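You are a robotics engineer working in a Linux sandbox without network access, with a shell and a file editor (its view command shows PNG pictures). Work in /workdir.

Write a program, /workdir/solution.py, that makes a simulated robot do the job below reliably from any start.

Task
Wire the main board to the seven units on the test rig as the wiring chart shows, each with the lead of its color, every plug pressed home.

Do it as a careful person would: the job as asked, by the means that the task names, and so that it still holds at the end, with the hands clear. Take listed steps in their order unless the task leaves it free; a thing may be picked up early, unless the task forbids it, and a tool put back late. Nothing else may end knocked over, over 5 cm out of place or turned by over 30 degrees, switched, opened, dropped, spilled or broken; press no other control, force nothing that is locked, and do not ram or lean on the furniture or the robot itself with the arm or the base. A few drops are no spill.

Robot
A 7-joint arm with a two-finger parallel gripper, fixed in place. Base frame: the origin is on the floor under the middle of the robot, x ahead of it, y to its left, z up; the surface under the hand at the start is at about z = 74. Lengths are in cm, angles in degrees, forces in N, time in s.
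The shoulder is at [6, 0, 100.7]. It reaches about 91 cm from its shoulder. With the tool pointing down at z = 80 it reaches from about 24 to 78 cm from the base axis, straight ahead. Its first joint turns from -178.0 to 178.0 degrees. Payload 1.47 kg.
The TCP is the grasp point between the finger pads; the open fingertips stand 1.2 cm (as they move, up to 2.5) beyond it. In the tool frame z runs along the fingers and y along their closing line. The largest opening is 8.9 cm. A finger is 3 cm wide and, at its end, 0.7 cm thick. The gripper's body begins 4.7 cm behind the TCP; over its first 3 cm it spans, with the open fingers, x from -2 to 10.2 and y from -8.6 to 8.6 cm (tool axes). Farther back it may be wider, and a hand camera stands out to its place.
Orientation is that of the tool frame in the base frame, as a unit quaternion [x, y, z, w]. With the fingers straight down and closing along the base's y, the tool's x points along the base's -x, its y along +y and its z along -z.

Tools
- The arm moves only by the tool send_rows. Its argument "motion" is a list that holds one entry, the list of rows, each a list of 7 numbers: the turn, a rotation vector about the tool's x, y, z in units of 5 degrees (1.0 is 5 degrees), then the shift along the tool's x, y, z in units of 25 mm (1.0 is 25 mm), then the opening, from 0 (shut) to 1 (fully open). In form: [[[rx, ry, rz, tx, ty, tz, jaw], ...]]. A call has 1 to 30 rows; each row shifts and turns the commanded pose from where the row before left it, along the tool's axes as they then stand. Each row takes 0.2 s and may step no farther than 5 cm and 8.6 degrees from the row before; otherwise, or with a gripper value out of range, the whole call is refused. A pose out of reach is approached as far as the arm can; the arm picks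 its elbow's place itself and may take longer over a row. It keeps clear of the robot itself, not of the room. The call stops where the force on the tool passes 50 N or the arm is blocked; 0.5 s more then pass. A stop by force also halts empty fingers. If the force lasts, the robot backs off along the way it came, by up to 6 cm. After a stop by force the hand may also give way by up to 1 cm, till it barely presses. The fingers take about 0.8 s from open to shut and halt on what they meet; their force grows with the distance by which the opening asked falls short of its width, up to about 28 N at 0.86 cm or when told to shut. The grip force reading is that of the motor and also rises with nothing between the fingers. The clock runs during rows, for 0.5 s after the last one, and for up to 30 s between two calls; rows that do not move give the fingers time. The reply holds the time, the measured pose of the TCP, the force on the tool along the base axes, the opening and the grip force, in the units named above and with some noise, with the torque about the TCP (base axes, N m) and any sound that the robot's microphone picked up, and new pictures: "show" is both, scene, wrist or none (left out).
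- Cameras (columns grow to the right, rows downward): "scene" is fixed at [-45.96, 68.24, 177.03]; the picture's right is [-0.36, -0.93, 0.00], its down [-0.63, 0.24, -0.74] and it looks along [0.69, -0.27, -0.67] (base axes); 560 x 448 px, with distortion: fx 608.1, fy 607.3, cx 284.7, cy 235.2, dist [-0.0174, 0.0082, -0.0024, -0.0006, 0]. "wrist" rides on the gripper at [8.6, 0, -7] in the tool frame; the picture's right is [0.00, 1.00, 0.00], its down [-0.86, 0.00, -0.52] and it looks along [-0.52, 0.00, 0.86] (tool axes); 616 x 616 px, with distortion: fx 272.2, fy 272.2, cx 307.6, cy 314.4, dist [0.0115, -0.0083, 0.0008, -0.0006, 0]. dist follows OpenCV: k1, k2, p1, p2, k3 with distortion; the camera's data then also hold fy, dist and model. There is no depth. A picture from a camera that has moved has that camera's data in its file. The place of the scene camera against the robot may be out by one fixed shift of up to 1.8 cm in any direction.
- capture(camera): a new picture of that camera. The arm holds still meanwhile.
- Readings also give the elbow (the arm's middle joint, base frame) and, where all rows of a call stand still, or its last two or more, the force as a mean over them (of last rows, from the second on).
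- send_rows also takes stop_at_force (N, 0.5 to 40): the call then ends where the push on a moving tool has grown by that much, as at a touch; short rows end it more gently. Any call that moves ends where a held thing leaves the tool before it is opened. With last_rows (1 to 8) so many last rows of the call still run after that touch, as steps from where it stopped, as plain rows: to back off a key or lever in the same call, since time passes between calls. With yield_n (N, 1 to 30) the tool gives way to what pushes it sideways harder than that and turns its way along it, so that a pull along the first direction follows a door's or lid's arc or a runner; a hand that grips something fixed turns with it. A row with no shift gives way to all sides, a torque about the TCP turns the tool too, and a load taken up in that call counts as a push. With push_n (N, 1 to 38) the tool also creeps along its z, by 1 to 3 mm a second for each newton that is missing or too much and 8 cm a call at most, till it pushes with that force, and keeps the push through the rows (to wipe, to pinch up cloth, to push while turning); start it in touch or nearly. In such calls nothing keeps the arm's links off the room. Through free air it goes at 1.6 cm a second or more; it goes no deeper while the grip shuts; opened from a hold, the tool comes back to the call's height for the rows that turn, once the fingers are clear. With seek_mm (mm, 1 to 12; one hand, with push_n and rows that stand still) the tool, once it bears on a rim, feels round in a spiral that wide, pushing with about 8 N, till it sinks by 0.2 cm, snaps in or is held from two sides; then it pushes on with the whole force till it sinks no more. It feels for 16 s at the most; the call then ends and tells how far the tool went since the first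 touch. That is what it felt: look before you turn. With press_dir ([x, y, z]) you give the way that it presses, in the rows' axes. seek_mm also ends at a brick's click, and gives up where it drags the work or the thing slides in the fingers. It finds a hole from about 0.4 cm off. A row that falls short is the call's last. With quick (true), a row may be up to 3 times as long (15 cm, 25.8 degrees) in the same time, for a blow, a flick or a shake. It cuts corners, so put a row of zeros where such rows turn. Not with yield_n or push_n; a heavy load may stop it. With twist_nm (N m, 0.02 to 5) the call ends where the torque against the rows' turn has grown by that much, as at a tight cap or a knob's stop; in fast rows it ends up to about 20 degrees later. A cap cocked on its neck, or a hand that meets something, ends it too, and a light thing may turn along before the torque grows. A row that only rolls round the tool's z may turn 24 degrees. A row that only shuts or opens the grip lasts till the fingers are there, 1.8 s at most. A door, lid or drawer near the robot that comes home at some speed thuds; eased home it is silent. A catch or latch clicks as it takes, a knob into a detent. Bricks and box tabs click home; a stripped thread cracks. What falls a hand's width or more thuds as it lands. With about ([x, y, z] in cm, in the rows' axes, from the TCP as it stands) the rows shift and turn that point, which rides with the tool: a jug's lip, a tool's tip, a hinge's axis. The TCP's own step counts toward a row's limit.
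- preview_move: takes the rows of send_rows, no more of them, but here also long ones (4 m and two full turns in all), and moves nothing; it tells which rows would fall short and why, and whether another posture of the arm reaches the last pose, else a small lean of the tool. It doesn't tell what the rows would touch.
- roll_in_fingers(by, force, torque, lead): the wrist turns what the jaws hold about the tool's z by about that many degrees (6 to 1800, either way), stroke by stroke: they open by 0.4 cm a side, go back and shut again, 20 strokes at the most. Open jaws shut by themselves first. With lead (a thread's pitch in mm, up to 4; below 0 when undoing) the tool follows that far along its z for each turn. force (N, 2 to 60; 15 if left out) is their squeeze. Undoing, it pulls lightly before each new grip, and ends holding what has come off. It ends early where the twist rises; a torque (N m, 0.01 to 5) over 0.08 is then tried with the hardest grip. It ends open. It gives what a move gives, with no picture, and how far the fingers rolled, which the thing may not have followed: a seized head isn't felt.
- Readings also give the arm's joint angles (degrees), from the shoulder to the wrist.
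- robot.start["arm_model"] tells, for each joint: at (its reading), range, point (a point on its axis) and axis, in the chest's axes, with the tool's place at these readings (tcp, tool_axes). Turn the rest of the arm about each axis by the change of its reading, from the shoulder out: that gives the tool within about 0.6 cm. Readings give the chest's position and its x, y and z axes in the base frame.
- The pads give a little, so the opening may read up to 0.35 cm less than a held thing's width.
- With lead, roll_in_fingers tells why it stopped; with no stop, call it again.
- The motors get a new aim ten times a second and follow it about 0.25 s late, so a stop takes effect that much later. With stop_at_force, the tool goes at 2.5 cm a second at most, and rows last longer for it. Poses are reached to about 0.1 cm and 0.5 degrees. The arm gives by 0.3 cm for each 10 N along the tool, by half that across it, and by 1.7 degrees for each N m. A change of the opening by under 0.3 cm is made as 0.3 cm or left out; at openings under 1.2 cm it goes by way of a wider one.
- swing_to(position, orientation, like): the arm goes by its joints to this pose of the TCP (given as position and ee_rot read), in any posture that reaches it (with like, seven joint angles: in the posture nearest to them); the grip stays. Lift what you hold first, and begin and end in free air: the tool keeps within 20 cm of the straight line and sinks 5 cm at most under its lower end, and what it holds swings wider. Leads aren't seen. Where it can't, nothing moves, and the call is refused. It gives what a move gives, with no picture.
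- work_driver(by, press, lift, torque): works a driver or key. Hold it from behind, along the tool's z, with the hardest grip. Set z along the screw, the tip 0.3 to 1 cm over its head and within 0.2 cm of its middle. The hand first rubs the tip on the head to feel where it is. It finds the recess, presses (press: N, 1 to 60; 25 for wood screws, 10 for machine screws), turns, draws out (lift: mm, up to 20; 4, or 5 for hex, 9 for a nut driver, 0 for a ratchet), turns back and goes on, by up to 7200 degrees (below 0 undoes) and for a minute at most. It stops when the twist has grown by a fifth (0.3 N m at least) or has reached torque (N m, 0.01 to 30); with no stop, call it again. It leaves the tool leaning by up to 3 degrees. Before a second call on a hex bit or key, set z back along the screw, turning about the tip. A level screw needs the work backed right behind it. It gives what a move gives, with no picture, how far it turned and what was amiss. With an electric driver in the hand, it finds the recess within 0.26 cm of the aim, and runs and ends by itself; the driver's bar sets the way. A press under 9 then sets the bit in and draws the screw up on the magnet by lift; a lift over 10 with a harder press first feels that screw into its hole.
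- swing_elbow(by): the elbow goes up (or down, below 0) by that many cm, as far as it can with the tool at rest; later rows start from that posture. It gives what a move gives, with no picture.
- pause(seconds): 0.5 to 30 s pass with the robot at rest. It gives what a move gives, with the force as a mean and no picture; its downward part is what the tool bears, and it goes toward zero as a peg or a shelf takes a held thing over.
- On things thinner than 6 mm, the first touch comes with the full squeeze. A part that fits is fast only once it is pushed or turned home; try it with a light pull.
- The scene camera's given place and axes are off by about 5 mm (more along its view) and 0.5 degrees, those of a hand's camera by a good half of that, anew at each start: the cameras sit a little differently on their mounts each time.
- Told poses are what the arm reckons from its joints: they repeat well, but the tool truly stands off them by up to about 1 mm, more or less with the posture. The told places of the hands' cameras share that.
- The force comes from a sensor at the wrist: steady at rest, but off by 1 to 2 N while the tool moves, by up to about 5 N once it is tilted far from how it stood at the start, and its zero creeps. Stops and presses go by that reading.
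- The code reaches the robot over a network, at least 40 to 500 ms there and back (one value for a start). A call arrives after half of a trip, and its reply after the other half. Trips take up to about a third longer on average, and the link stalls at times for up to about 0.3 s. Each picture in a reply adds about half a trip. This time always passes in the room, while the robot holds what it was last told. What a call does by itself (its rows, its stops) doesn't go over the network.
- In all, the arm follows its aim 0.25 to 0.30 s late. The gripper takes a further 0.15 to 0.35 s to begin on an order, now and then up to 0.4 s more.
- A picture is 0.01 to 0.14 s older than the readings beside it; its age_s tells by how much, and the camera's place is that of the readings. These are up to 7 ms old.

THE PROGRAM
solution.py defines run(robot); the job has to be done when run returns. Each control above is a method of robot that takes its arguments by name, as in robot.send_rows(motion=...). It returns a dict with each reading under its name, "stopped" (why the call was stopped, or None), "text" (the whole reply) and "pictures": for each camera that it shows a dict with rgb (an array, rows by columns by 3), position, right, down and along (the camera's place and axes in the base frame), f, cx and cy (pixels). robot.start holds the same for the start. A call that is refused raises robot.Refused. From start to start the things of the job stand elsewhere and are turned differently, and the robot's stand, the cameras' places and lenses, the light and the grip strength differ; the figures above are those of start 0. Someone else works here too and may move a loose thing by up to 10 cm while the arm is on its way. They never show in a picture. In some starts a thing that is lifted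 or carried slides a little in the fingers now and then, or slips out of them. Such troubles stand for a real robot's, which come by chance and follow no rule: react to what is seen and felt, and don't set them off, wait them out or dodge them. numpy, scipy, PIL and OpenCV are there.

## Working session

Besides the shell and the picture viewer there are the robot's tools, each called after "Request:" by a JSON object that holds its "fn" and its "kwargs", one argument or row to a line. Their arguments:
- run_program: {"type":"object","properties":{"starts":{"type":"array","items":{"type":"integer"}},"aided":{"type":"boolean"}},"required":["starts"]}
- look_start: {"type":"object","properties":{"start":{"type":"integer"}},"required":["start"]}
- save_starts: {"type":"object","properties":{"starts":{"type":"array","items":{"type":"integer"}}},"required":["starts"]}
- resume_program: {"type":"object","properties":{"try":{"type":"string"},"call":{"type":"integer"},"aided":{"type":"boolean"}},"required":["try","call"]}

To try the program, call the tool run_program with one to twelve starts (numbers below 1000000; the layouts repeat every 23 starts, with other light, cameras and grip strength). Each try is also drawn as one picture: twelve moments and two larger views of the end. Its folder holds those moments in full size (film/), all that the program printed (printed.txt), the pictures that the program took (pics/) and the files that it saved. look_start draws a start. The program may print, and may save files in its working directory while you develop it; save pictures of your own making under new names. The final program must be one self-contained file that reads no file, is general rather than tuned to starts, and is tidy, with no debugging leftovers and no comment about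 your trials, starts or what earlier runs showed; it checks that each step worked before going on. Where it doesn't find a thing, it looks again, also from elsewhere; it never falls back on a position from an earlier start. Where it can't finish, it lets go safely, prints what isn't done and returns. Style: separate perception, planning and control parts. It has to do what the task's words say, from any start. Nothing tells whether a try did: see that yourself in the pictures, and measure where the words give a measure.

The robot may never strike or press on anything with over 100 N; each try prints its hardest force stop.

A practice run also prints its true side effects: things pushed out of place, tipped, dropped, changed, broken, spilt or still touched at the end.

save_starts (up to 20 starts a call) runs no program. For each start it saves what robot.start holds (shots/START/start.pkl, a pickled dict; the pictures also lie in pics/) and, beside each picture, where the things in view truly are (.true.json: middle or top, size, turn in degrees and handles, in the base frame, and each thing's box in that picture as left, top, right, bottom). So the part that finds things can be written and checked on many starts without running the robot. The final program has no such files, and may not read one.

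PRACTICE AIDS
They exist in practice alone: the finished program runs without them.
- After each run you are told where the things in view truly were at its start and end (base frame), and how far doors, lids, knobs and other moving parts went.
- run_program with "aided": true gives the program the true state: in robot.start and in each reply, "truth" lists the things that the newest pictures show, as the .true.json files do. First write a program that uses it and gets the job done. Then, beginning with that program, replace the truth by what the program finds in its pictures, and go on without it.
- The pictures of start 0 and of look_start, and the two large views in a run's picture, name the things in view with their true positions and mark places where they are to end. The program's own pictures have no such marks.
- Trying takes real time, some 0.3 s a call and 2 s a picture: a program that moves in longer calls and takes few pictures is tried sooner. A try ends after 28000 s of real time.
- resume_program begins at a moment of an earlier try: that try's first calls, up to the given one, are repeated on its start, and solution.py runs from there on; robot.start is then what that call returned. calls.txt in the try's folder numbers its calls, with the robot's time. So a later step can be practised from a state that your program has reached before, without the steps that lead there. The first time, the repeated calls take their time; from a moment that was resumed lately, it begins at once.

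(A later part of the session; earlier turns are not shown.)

View /workdir/tmp/a.png

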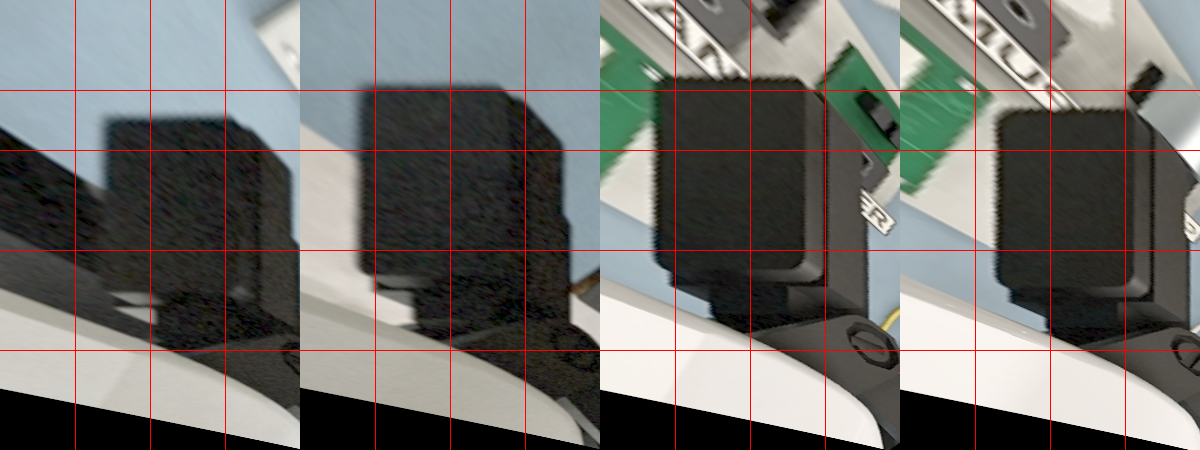

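```bash
cd /workdir && ls src tmp runs && cat mk.sh && cat src/a_geom.py src/b1_view.py src/b2_rig.py
```

```text
runs:
002_start1
003_start1
004_start1
005_start0
005_start1
005_start11
005_start4
006_start11
007_start0
007_start1
007_start11
008_start11
009_start11

src:
a_geom.py
b1_view.py
b2_rig.py
b3_chart.py
b4_plug.py
c_kin.py
c_plan.py
d_arm.py
e_job.py

tmp:
a.png
b.png
cam.py
dev.py
e1.py
e2.py
e3.py
e4.py
e5.py
e6.py
f1.txt
f2.txt
fake.py
kin.py
ld.py
lib0.py
m0.png
m1.png
mont.py
prof.py
t1.py
t10.py
t11.py
t12.py
t13.py
t14.py
t15.py
t16.py
t2.py
t3.py
t4.py
t5.py
t6.py
t7.py
t8.py
t9.py
w0.png
x_common.py
#!/bin/bash
# usage: mk.sh [dev]
cd /workdir; cat src/[a-e]*.py > solution.py; [ -n "$1" ] && cat tmp/$1.py >> solution.py; python -m py_compile solution.py && wc -l solution.py
import itertools
from collections import namedtuple

import cv2
import numpy as np
from scipy.optimize import least_squares, linear_sum_assignment
from scipy.spatial.transform import Rotation

# ---------------------------------------------------------------- geometry

UP = np.array([0.0, 0.0, 1.0])
BENCH_Z = 74.0


class Pose(namedtuple("Pose", "p R")):
    """A rigid transform: position in cm and rotation matrix."""

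    def __matmul__(self, other):
        return Pose(self.p + self.R @ other.p, self.R @ other.R)

    def inverse(self):
        return Pose(-self.R.T @ self.p, self.R.T)

    def out(self, points):
        """Points given in this frame, in the parent's frame."""
        return np.asarray(points, float) @ self.R.T + self.p

    def into(self, points):
        """Points given in the parent's frame, in this frame."""
        return (np.asarray(points, float) - self.p) @ self.R

    def moved(self, shift):
        """Shifted along the parent's axes."""
        return Pose(self.p + np.asarray(shift, float), self.R)

    def at(self, point):
        """Shifted along its own axes."""
        return Pose(self.out(point), self.R)

    def turned(self, axis, degrees):
        """Turned about one of its own axes."""
        return Pose(self.p, self.R @ turn(axis, degrees))


def unit(vector):
    vector = np.asarray(vector, float)
    return vector / np.linalg.norm(vector, axis=-1, keepdims=True)


def turn(axis, degrees):
    return Rotation.from_rotvec(unit(axis) * np.radians(degrees)).as_matrix()


def rotvec(matrix):
    return Rotation.from_matrix(matrix).as_rotvec()


def from_rotvec(vector):
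    return Rotation.from_rotvec(vector).as_matrix()


def angle_between(first, second):
    """The angle in degrees between two rotation matrices."""
    return float(np.degrees(np.linalg.norm(rotvec(first.T @ second))))


def axes(z, x):
    """The rotation whose third axis is z and whose first axis is nearest to x."""
    z = unit(z)
    y = unit(np.cross(z, x))
    return np.column_stack([np.cross(y, z), y, z])


def level(degrees):
    """The level unit vector with this heading."""
    return np.array([np.cos(np.radians(degrees)), np.sin(np.radians(degrees)), 0.0])


def heading(vector):
    return float(np.degrees(np.arctan2(vector[1], vector[0])))


def wrap(degrees):
    return (degrees + 180.0) % 360.0 - 180.0


def blend(first, second, share):
    return Pose(first.p + share * (second.p - first.p),
                first.R @ from_rotvec(share * rotvec(first.R.T @ second.R)))


def subdivide(start, waypoints, step, swing):
    """Poses along the waypoints, at most `step` cm and `swing` degrees apart."""
    poses = []
    for goal in waypoints:
        count = int(max(1, np.ceil(np.linalg.norm(goal.p - start.p) / step),
                        np.ceil(angle_between(start.R, goal.R) / swing)))
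        poses += [blend(start, goal, (i + 1) / count) for i in range(count)]
        start = goal
    return poses


# ---------------------------------------------------------------- perception: pictures

# Range of hue in degrees and least saturation of each lead's plastic; white is told apart otherwise.
HUES = {"red": (-14, 9, 0.5), "orange": (11, 33, 0.5), "yellow": (40, 64, 0.48), "green": (108, 141, 0.48),
        "blue": (217, 243, 0.52), "purple": (251, 295, 0.42)}


class View:
    """A picture with the camera that took it."""

    def __init__(self, picture, mount=None):
        self.rgb = picture["rgb"]
        self.matrix = np.array([[picture["f"], 0, picture["cx"]],
                                [0, picture.get("fy", picture["f"]), picture["cy"]], [0, 0, 1]])
        self.dist = np.array(picture.get("dist", np.zeros(5)), float)
        told = np.column_stack([picture["right"], picture["down"], picture["along"]])
        self.told = Pose(np.array(picture["position"], float), from_rotvec(rotvec(told)))
        self.camera = self.told if mount is None else self.told @ mount
        self.hsv = cv2.cvtColor(cv2.GaussianBlur(self.rgb.astype(np.float32) / 255, (0, 0), 0.6), cv2.COLOR_RGB2HSV)
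        self.kept = {}

    def layers(self, colour):
        """An image of three layers: likeness to a lead's colour, darkness, and 1 where the hand hides nothing."""
        if colour not in self.kept:
            clear = np.ones(self.rgb.shape[:2], np.float32)
            clear[520:] = 0
            self.kept[colour] = np.dstack([likeness(self, colour) * clear, darkness(self), clear]).astype(np.float32)
        return self.kept[colour]

    def project(self, points, camera=None):
        """Pixels of points in the base frame; far outside the picture for what is behind the camera."""
        local = (camera or self.camera).into(points)
        depth = np.maximum(local[..., 2], 1e-3)
        x, y = local[..., 0] / depth, local[..., 1] / depth
        k1, k2, p1, p2, k3 = self.dist
        r2 = np.minimum(x * x + y * y, 3.0)
        gain = 1 + r2 * (k1 + r2 * (k2 + r2 * k3))
        bent = np.stack([x * gain + 2 * p1 * x * y + p2 * (r2 + 2 * x * x),
                         y * gain + p1 * (r2 + 2 * y * y) + 2 * p2 * x * y], axis=-1)
        return np.clip(bent * np.diag(self.matrix)[:2] + self.matrix[:2, 2], -9999, 9999)

    def rays(self, pixels):
        flat = cv2.undistortPoints(np.asarray(pixels, float).reshape(-1, 1, 2), self.matrix, self.dist)[:, 0]
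        return unit(np.column_stack([flat, np.ones(len(flat))]) @ self.camera.R.T)

    def on_level(self, pixels, z):
        """Where the pixels' rays meet the level plane at height z."""
        rays = self.rays(pixels)
        return self.camera.p + rays * (z - self.camera.p[2]) / np.minimum(rays[:, 2:], -1e-3)

    def scale(self, points):
        """Pixels per cm at these points."""
        return self.matrix[0, 0] / np.maximum(self.camera.into(points)[..., 2], 1.0)

    def sample(self, image, points):
        """The image's values at a 2-D array of points; 0 outside the picture."""
        pixels = self.project(points).astype(np.float32)
        return cv2.remap(image, pixels[..., 0], pixels[..., 1], cv2.INTER_LINEAR)


def grid(frame, xs, ys):
    """Points in the frame's x-y plane; rows follow ys and columns follow xs."""
    x, y = np.meshgrid(xs, ys)
    return frame.out(np.stack([x, y, np.zeros_like(x)], axis=-1))


def hue_mask(hsv, low, high, saturation):
    return ((hsv[..., 0] - low) % 360 <= high - low) & (hsv[..., 1] >= saturation) & (hsv[..., 2] > 0.06)


def disc(radius):
    return cv2.getStructuringElement(cv2.MORPH_ELLIPSE, (2 * radius + 1, 2 * radius + 1))


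def locate_board(view):
    """The rig's rough frame from the green main board in one picture, and how well the board shows."""
    pitch = 0.5
    xs, ys = np.arange(0, 100, pitch), np.arange(-80, 80, pitch)
    green = hue_mask(view.hsv, 115, 180, 0.35).astype(np.float32)
    flat = view.sample(green, grid(Pose(UP * (BENCH_Z + 1.8), np.eye(3)), xs, ys))
    offsets = grid(Pose(np.zeros(3), np.eye(3)), *[np.arange(-19, 19.1, pitch)] * 2)
    found = []
    for angle in range(0, 180, 3):
        beyond = np.maximum(abs(offsets @ level(angle)) - 14, abs(offsets @ level(angle + 90)) - 4.5)
        inside, ring = beyond < 0, (beyond > 0.5) & (beyond < 3.5)
        scores = cv2.filter2D(flat, -1, inside / inside.sum() - 2 * ring / ring.sum(), borderType=cv2.BORDER_CONSTANT)
        _, score, _, (col, row) = cv2.minMaxLoc(scores)
        middle = np.array([xs[col], ys[row], BENCH_Z])
        facing = angle if level(angle + 90) @ middle > 0 else angle + 180
        found.append((Pose(middle + 1.8 * level(facing + 90), turn(UP, facing)), score))
    return max(found, key=lambda item: item[1])


# ---------------------------------------------------------------- perception: the rig

# The rig's frame: origin on the bench under J4, x along the row toward J7, y toward the units.
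# The board's sockets come first, from J1 on; then the units' sockets, in the same direction.
COUNT = 7
SOCKETS = np.array([[3.6 * (i - 3), 0.0, 3.8] for i in range(COUNT)] +
                   [[6.4 * (i - 3), 6.8, 3.4] for i in range(COUNT)])
PATCH_PITCH = 0.05


def grey(view):
    return view.rgb.astype(np.float32).mean(axis=2)


def peak(scores):
    """The column and row of the highest score, to a fraction of a pixel, and that score."""
    _, best, _, (col, row) = cv2.minMaxLoc(scores)
    place = np.array([col, row], float)
    if 0 < col < scores.shape[1] - 1 and 0 < row < scores.shape[0] - 1:
        for axis, (a, b) in enumerate((scores[row, [col - 1, col + 1]], scores[[row - 1, row + 1], col])):
            place[axis] += 0.5 * (a - b) / min(a - 2 * best + b, -1e-9)
    return place, best


def align_row(view, rig):
    """The rig's frame, refined by the row of white sockets, and how well they match."""
    pitch, reach = 0.1, 4.0
    xs, ys = np.arange(-13.2, 13.25, pitch), np.arange(-1.8, 1.85, pitch)
    x, y = np.meshgrid((xs + 1.8) % 3.6 - 1.8, ys)
    pattern = (np.maximum(abs(x), abs(y)) < 1.25) & (np.hypot(x, y) > 0.4) & (abs(xs) < 12.2)
    whiteness = view.rgb.min(axis=2).astype(np.float32)
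    found = []
    for angle in np.arange(-7.0, 7.1, 1.0):
        frame = rig @ Pose(UP * SOCKETS[0, 2], turn(UP, angle))
        flat = view.sample(whiteness, grid(frame, np.arange(xs[0] - reach, xs[-1] + reach, pitch),
                                           np.arange(ys[0] - reach, ys[-1] + reach, pitch)))
        place, score = peak(cv2.matchTemplate(flat, pattern.astype(np.float32), cv2.TM_CCOEFF_NORMED))
        found.append((Pose(frame.out(np.r_[place * pitch - reach, -SOCKETS[0, 2]]), frame.R), score))
    return max(found, key=lambda item: item[1])


def mouth_pattern(on_board, slot):
    """What a socket's mouth looks like: dark in white on the board, a bright rim in black at a unit."""
    x, y = np.meshgrid(*[np.arange(-0.95, 0.96, PATCH_PITCH)] * 2)
    beyond = np.maximum(abs(x) - 0.33, abs(y) - 0.72) if slot else np.hypot(x, y) - 0.34
    pattern = beyond > 0 if on_board else np.where(beyond > 0.06, 0.35, np.where(beyond > -0.03, 1.0, 0.0))
    return cv2.GaussianBlur(pattern.astype(np.float32), (0, 0), 1.2)


def spot_mouths(view, rig, reach):
    """For each socket mouth seen near its expected place: its number, its pixel and whether it is a slot."""
    image, spots = grey(view), []
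    steps = np.arange(-0.95 - reach, 0.96 + reach, PATCH_PITCH)
    for index, place in enumerate(SOCKETS):
        frame = rig @ Pose(place, np.eye(3))
        if view.scale(frame.p) < 9:
            continue
        patch = view.sample(image, grid(frame, steps, steps))
        matches = [peak(cv2.matchTemplate(patch, mouth_pattern(index < COUNT, slot), cv2.TM_CCOEFF_NORMED))
                   for slot in (False, True)]
        slot = bool(matches[1][1] > matches[0][1])
        shift, score = matches[slot]
        if score > (0.8 if index < COUNT else 0.55):
            spots.append((index, view.project(frame.out(np.r_[shift * PATCH_PITCH - reach, 0])), slot))
    return spots


def calibrate(views, rig):
    """The rig's frame and the hand camera's mounting error from views in different wrist poses.

    Also returns which sockets are slots, and how many views agree with the result."""
    def unpack(x):
        return rig @ Pose(x[:3], turn(UP, x[3])), Pose(x[4:7], from_rotvec(np.radians(x[7:10])))

    def misses(x):
        frame, mount = unpack(x)
        return [view.project(frame.out(SOCKETS[index]), view.told @ mount) - pixel for view, index, pixel, _ in spots]

    def residuals(x):
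        return np.r_[np.ravel(misses(x)), x[4:7] / 0.3, x[7:10] / 0.3]

    x = np.zeros(10)
    for reach in (0.9, 0.5):
        frame, mount = unpack(x)
        for view in views:
            view.camera = view.told @ mount
        spots = [(view, *spot) for view in views for spot in spot_mouths(view, frame, reach)]
        x = least_squares(residuals, x, loss="soft_l1", f_scale=0.7).x
    frame, mount = unpack(x)
    good = [spot for spot, miss in zip(spots, misses(x)) if np.linalg.norm(miss) < 2.5]
    slots = [sum(1 if slot else -1 for _, index, _, slot in good if index == i) > 0 for i in range(len(SOCKETS))]
    for view in views:
        view.camera = view.told @ mount
    return frame, mount, slots, sum(sum(spot[0] is view for spot in good) >= 5 for view in views)
```

```bash
cd /workdir && cat src/b3_chart.py src/b4_plug.py
```

```text
# ---------------------------------------------------------------- perception: the wiring chart

# The chart's frame: origin in the middle of its lower edge, x to the right, y up its face.
CHART_ROWS = 24.4 - 3.64 * np.arange(COUNT)


def standardised(image):
    image = image.astype(np.float32) - image.mean()
    return image / (np.linalg.norm(image) + 1e-6)


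def chart_pattern(xs, ys):
    """How white the chart is where, leaving aside what its rows say."""
    x, y = np.meshgrid(xs, ys)
    rise = (y[..., None] - CHART_ROWS)
    pattern = np.where((abs(x) < 21) & (y > 0) & (y < 30), 1.0, 0.3)
    for left, right, middle, half, shade in ((-19.7, -14.1, 0, 1.5, 0.25), (-14.1, 5, -0.75, 0.5, 0.3),
                                             (-9, 0, 0.7, 0.6, 0.7), (8, 16.5, 0, 0.9, 0.6)):
        pattern[(x > left) & (x < right) & (abs(rise - middle).min(axis=2) < half)] = shade
    pattern[(abs(x + 0.9) < 18.3) & (abs(y - 28.2) < 1.2)] = 0.55
    return cv2.GaussianBlur(pattern.astype(np.float32), (0, 0), 1.0)


def locate_chart(view, rig):
    """The chart's frame behind the rig, and how well it matches."""
    def frame(x):
        return rig @ Pose(np.r_[x[:2], 0], turn(UP, x[2]) @ turn([1, 0, 0], 60))

    pitch, reach = 0.33, 18.0
    xs, ys = np.arange(-23, 23, pitch), np.arange(-1, 32, pitch)
    pattern = chart_pattern(xs, ys)
    whiteness = cv2.GaussianBlur(view.rgb.min(axis=2).astype(np.float32), (0, 0), 2.0)
    found = []
    for depth, yaw in itertools.product(np.arange(14, 36, 1.0), np.arange(-24, 25, 3.0)):
        flat = view.sample(whiteness, grid(frame([0, depth, yaw]), np.arange(xs[0] - reach, xs[-1] + reach, pitch), ys))
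        place, score = peak(cv2.matchTemplate(flat, pattern, cv2.TM_CCOEFF_NORMED))
        found.append((score, np.r_[([0, depth, 0] + (place[0] * pitch - reach) * level(yaw))[:2], yaw]))

    def misses(x):
        return (standardised(view.sample(whiteness, grid(frame(x), xs, ys))) - standardised(pattern)).ravel()

    def slopes(x):
        return np.column_stack([misses(x + step) - misses(x - step) for step in 0.1 * np.eye(3)]) / 0.2

    best = least_squares(misses, max(found, key=lambda item: item[0])[1], slopes, max_nfev=30)
    return frame(best.x), 1 - best.cost


def word(view, frame, half_width, half_height):
    """The word printed round the frame's origin, cut to its ink and brought to one size."""
    patch = view.sample(grey(view), grid(frame, np.linspace(-half_width, half_width, 240),
                                         np.linspace(half_height, -half_height, 56)))
    ink = 1 - patch / (cv2.dilate(patch, np.ones((56, 25), np.uint8)) + 1)
    ink /= np.percentile(ink, 97) + 1e-3
    cols = np.flatnonzero(ink[14:42].max(axis=0) > 0.6)
    rows = np.flatnonzero(ink[:, 60:180].mean(axis=1) > 0.2)
    if len(cols) < 20 or len(rows) < 8:
        return np.zeros((16, 96), np.float32)
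    cut = cv2.resize(ink[rows[0]:rows[-1] + 1, cols[0]:cols[-1] + 1], (96, 16), interpolation=cv2.INTER_AREA)
    return standardised(cv2.GaussianBlur(cut, (0, 0), 1.2))


def read_chart(chart_view, chart, rig_view, rig):
    """For each board socket its lead's colour and its unit's place in the row, and how sure the worst one is."""
    names = list(HUES) + ["white"]
    shares = np.zeros((COUNT, len(names)))
    for row, y in enumerate(CHART_ROWS):
        bar = chart_view.sample(chart_view.rgb.astype(np.float32) / 255,
                                grid(chart, np.linspace(-12, 3, 40), y - 0.75 + np.linspace(-0.15, 0.15, 3)))
        hsv = cv2.cvtColor(bar, cv2.COLOR_RGB2HSV)
        shares[row] = [hue_mask(hsv, low - 4, high + 4, 0.35).mean() for low, high, _ in HUES.values()] + \
                      [(hsv[..., 1] < 0.25).mean()]
    charted = [word(chart_view, chart @ Pose(np.array([12.2, y, 0]), np.eye(3)), 6.7, 1.2) for y in CHART_ROWS]
    labels = [word(rig_view, rig @ Pose(place - [0, 2.35, 0], np.eye(3)), 2.92, 0.68) for place in SOCKETS[COUNT:]]
    alike = np.array([[(first * second).sum() for second in labels] for first in charted])
    rows, colours = linear_sum_assignment(-shares)
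    units = linear_sum_assignment(-alike)[1]
    return ([(names[colour], int(place)) for colour, place in zip(colours, units)],
            min(shares[rows, colours].min(), alike[rows, units].min()))


# ---------------------------------------------------------------- perception: plugs and leads

# A plug's frame: origin in the middle of its body, z toward its pin, y across its wider faces.
ROUND_BODY, FLAT_BODY = np.array([0.7, 0.7, 1.2]), np.array([0.6, 0.9, 1.2])
PIN_LENGTH, BOOT_LENGTH = 1.0, 0.85

Lead = namedtuple("Lead", "colour body board unit")


def ramp(values, zero, one):
    return np.clip((values - zero) / (one - zero), 0, 1)


def likeness(view, colour):
    """How much each pixel looks like a lead's plastic, from 0 to 1."""
    hue, saturation, value = np.moveaxis(view.hsv, 2, 0)
    if colour != "white":
        low, high, least = HUES[colour]
        return (ramp(abs(wrap(hue - (low + high) / 2)) - (high - low) / 2, 3, -3)
                * ramp(saturation, least - 0.1, least + 0.1) * ramp(value, 0.04, 0.08))
    bench = hue_mask(view.hsv, 185, 220, 0.1).astype(np.float32) + 1e-6
    around = cv2.blur(np.dstack([saturation * bench, value * bench, bench]), (61, 61))
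    tint, shine = around[..., 0] / around[..., 2], around[..., 1] / around[..., 2]
    bluish = abs(wrap(hue - 205)) < 70
    return (ramp(saturation / np.where(bluish, np.clip(tint, 0.12, 0.4), 0.4), 0.65, 0.35)
            * ramp(value / (shine + 1e-3), 0.5, 0.7)).astype(np.float32)


def darkness(view):
    """How much each pixel looks like a plug's black boot, from 0 to 1."""
    value = view.hsv[..., 2]
    around = cv2.morphologyEx(value, cv2.MORPH_CLOSE, np.ones((31, 31), np.uint8))
    return ramp(value / np.clip(around, 0.1, 0.6), 0.55, 0.2)


def ray_gap(origins, rays, half):
    """By how much each ray passes outside a box round the origin; below 0 where it goes through."""
    a, b = [1, 2, 0], [2, 0, 1]
    first, second = rays[a], rays[b]
    gaps = abs(origins[a] * second - origins[b] * first) - half[a, None] * abs(second) - half[b, None] * abs(first)
    return (gaps / np.sqrt(first ** 2 + second ** 2 + 1e-9)).max(axis=0)


class Outline:
    """The pictures round one place, against which a plug's pose is scored and fitted."""

    def __init__(self, views, lead, centre, pitch):
        self.lead, self.pitch = lead, pitch
        steps = np.arange(-2.7, 2.71, pitch)
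        parts = []
        for view in views:
            points = grid(Pose(centre, axes(centre - view.camera.p, view.camera.R[:, 0])), steps, steps)
            blur = 0.5 * pitch * view.scale(centre)
            layers = view.sample(cv2.GaussianBlur(view.layers(lead.colour), (0, 0), blur), points).reshape(-1, 3)
            rays = unit(points.reshape(-1, 3) - view.camera.p)
            soft = np.hypot(0.7 * pitch, 0.8 / view.scale(centre))
            parts.append(np.column_stack([layers, rays, np.tile(np.r_[view.camera.p, soft], (len(rays), 1))]))
        table = np.vstack(parts)
        table = table[table[:, 2] > 0.99].T.astype(np.float32)
        self.colour, self.dark, self.rays, self.origins, self.soft = table[0], table[1], table[3:6], table[6:9], table[9]

    def draw(self, pose):
        """The colour and the darkness that a plug in this pose would show, and each ray's gap to its body."""
        R, body = pose.R.T.astype(np.float32), self.lead.body.astype(np.float32)
        origins, rays = R @ (self.origins - pose.p[:, None].astype(np.float32)), R @ self.rays

        def cover(along, half):
            gap = ray_gap(origins - np.float32([[0], [0], [along]]), rays, np.float32(half))
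            return 0.5 - 0.5 * np.tanh(gap / (1.2 * self.soft)), gap

        shell, gap = cover(0, body)
        boot = cover(-body[2] - BOOT_LENGTH / 2, [0.33, 0.33, BOOT_LENGTH / 2])[0]
        pin = cover(body[2] + PIN_LENGTH / 2, [*np.where(body[:2] > 0.8, 0.6, 0.2), PIN_LENGTH / 2])[0]
        boot = boot * (1 - shell * (origins[2] > -body[2]))
        pin = pin * (1 - shell * (origins[2] < body[2]))
        colour = shell * (1 - boot) * (1 - pin)
        return colour + (0.5 * pin if self.lead.colour == "white" else 0), boot, gap

    def misses(self, pose):
        colour, boot, _ = self.draw(pose)
        return self.pitch * np.r_[colour - self.colour, 0.7 * (boot - self.dark)]

    def cost(self, pose):
        return float((self.misses(pose) ** 2).sum())

    def fit(self, pose, slack, rounds):
        """The best pose near this one; `slack` is how far each shift (cm) and turn (radians) may go freely."""
        for _ in range(rounds):
            misses = self.misses(pose)
            slopes = np.array([self.misses(nudged(pose, step)) - misses for step in 0.02 * np.eye(6)]) / 0.02
            pose = nudged(pose, -np.linalg.solve(slopes @ slopes.T + np.diag(0.02 / slack ** 2), slopes @ misses))
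        return pose

    def quality(self, pose):
        """Near 1 where the colour fills the outline and ends at it, and the boot is dark."""
        colour, boot, gap = self.draw(pose)
        inside, ring = colour > 0.8, (gap > 0.15) & (gap < 0.5)
        if inside.sum() * self.pitch ** 2 < 1.0:
            return 0.0
        pale = ((boot > 0.6) * (1 - self.dark)).sum() / ((boot > 0.6).sum() + 0.1 / self.pitch ** 2)
        return float(self.colour[inside].mean() - self.colour[ring].mean() - 0.3 * pale)


def nudged(pose, step):
    return pose @ Pose(step[:3], from_rotvec(step[3:]))


def plug_axes(yaw, pitch=0.0, roll=0.0):
    """A plug that points along a heading, dipped by `pitch`; without roll its x is up."""
    return axes(level(yaw), UP) @ turn([0, 1, 0], -pitch) @ turn(UP, roll)


def fit_plug(views, lead, centre):
    """A plug's pose near a place, and its quality. From one view it is taken to lie flat."""
    rough = Outline(views, lead, centre, 0.2)
    free = len(views) > 1
    slack = np.array([1.0] * 6 if free else [1e-3, 1, 1, 1, 1e-3, 1e-3])
    guesses = [Pose(centre, plug_axes(yaw, pitch, roll)) for yaw in range(0, 360, 20)
               for pitch in ((0, 30, 60) if free else (0,)) for roll in ((0, 45, 90, 135) if free else (0,))]
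    best = min((rough.fit(guess, slack, 5) for guess in sorted(guesses, key=rough.cost)[:6 if free else 2]), key=rough.cost)
    fine = Outline(views, lead, best.p, 0.09)
    rolls = (0, 45, 90, 135) if free else (0,)
    pose = min((fine.fit(Pose(best.p, best.R @ turn(UP, roll)), slack, 6) for roll in rolls), key=fine.cost)
    return pose, fine.quality(pose)


def follow_plug(view, lead, plug, width):
    """A known plug's pose after a small shift over the bench; None if it no longer shows there.

    `width` is the size of its body along the pose's y."""
    lead = lead._replace(body=np.array([lead.body[:2].sum() - width / 2, width / 2, lead.body[2]]))
    slack, pose = np.array([1e-3, 1, 1, 1, 1e-3, 1e-3]), plug
    for pitch in (0.25, 0.09):
        outline = Outline([view], lead, pose.p, pitch)
        pose = outline.fit(pose, slack, 5)
    return pose if outline.quality(pose) > 0.45 and np.linalg.norm(pose.p - plug.p) < 1.5 else None


def blobs(view, lead, z):
    """The pixels at which something of the lead's colour and of a plug's size shows, about at height z."""
    mask = view.layers(lead.colour)[..., 0] > 0.5
    depth = cv2.distanceTransform(mask.astype(np.uint8), cv2.DIST_L2, 5)
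    peaks = (depth >= cv2.dilate(depth, disc(5))) & (depth > 1.9)
    if not peaks.any():
        return []
    pixels = np.argwhere(peaks)[:, ::-1]
    scales = view.scale(view.on_level(pixels, z))
    radii = depth[peaks] / scales
    found = []
    for index in np.argsort(-radii):
        pixel, scale = pixels[index], scales[index]
        if 0.42 < radii[index] < 1.7 and all(np.linalg.norm(pixel - other) > 1.8 * scale for other in found):
            near = np.argwhere(depth > 0.6 * radii[index] * scale)[:, ::-1]
            found.append(near[np.linalg.norm(near - pixel, axis=1) < 1.5 * scale].mean(axis=0))
    return found


def crossing(first, first_ray, second, second_ray):
    """The point at which two rays come nearest, and how far apart they are there."""
    depths = np.linalg.lstsq(np.column_stack([first_ray, -second_ray]), second - first, rcond=None)[0]
    a, b = first + depths[0] * first_ray, second + depths[1] * second_ray
    return (a + b) / 2, float(np.linalg.norm(a - b))


def lying_plugs(view, lead, allowed):
    """The lead's plugs that one view shows on the bench, the clearest first."""
    found = []
    for pixel in blobs(view, lead, BENCH_Z + 0.7):
        place = view.on_level([pixel], BENCH_Z + lead.body[0])[0]
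        if allowed(place, view):
            found.append(fit_plug([view], lead, place))
    return distinct(found, 0.6)


def standing_plugs(views, lead, allowed):
    """The lead's plugs in whatever attitude, from two views, the clearest first."""
    rays = [[view.rays([pixel])[0] for pixel in blobs(view, lead, BENCH_Z + 1.2)] for view in views]
    found = []
    for first, second in itertools.product(*rays):
        place, apart = crossing(views[0].camera.p, first, views[1].camera.p, second)
        if apart < 0.8 and -0.3 < place[2] - BENCH_Z < 6 and all(allowed(place, view) for view in views):
            found.append(fit_plug(views, lead, place))
    return distinct(found, 0.55)


def distinct(found, least):
    kept = []
    for pose, quality in sorted(found, key=lambda item: -item[1]):
        if quality > least and all(np.linalg.norm(pose.p - other.p) > 1.5 for other in kept):
            kept.append(pose)
    return kept[:2]


def buried_length(view, lead, ends, others):
    """For how many cm other leads lie over the cord between these two plugs."""
    pitch = 0.15
    first, last = (end.out([0, 0, -2.2]) * [1, 1, 0] + UP * (BENCH_Z + 0.25) for end in ends)
    points = grid(Pose(first, axes(UP, last - first)), np.arange(0, np.linalg.norm(last - first) + pitch, pitch),
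                  np.arange(-60, 61) * pitch)
    own = view.sample(view.layers(lead.colour), points)[..., 0]
    foreign = np.max([view.sample(view.layers(other.colour), points)[..., 0] for other in others] + [0 * own], axis=0)
    rows = np.arange(len(own))
    bends = 0.05 * (rows[:, None] - rows) ** 2.0
    cost, buried = 0.3 * abs(rows - 60.0), np.zeros(len(rows))
    for shown, covered in zip(own.T, np.maximum(foreign - own, 0).T):
        origin = np.argmin(cost + bends, axis=1)
        cost, buried = cost[origin] + bends[rows, origin] + 1 - shown, buried[origin] + covered * pitch
    return float(buried[np.argmin(cost + 0.3 * abs(rows - 60.0))])
```

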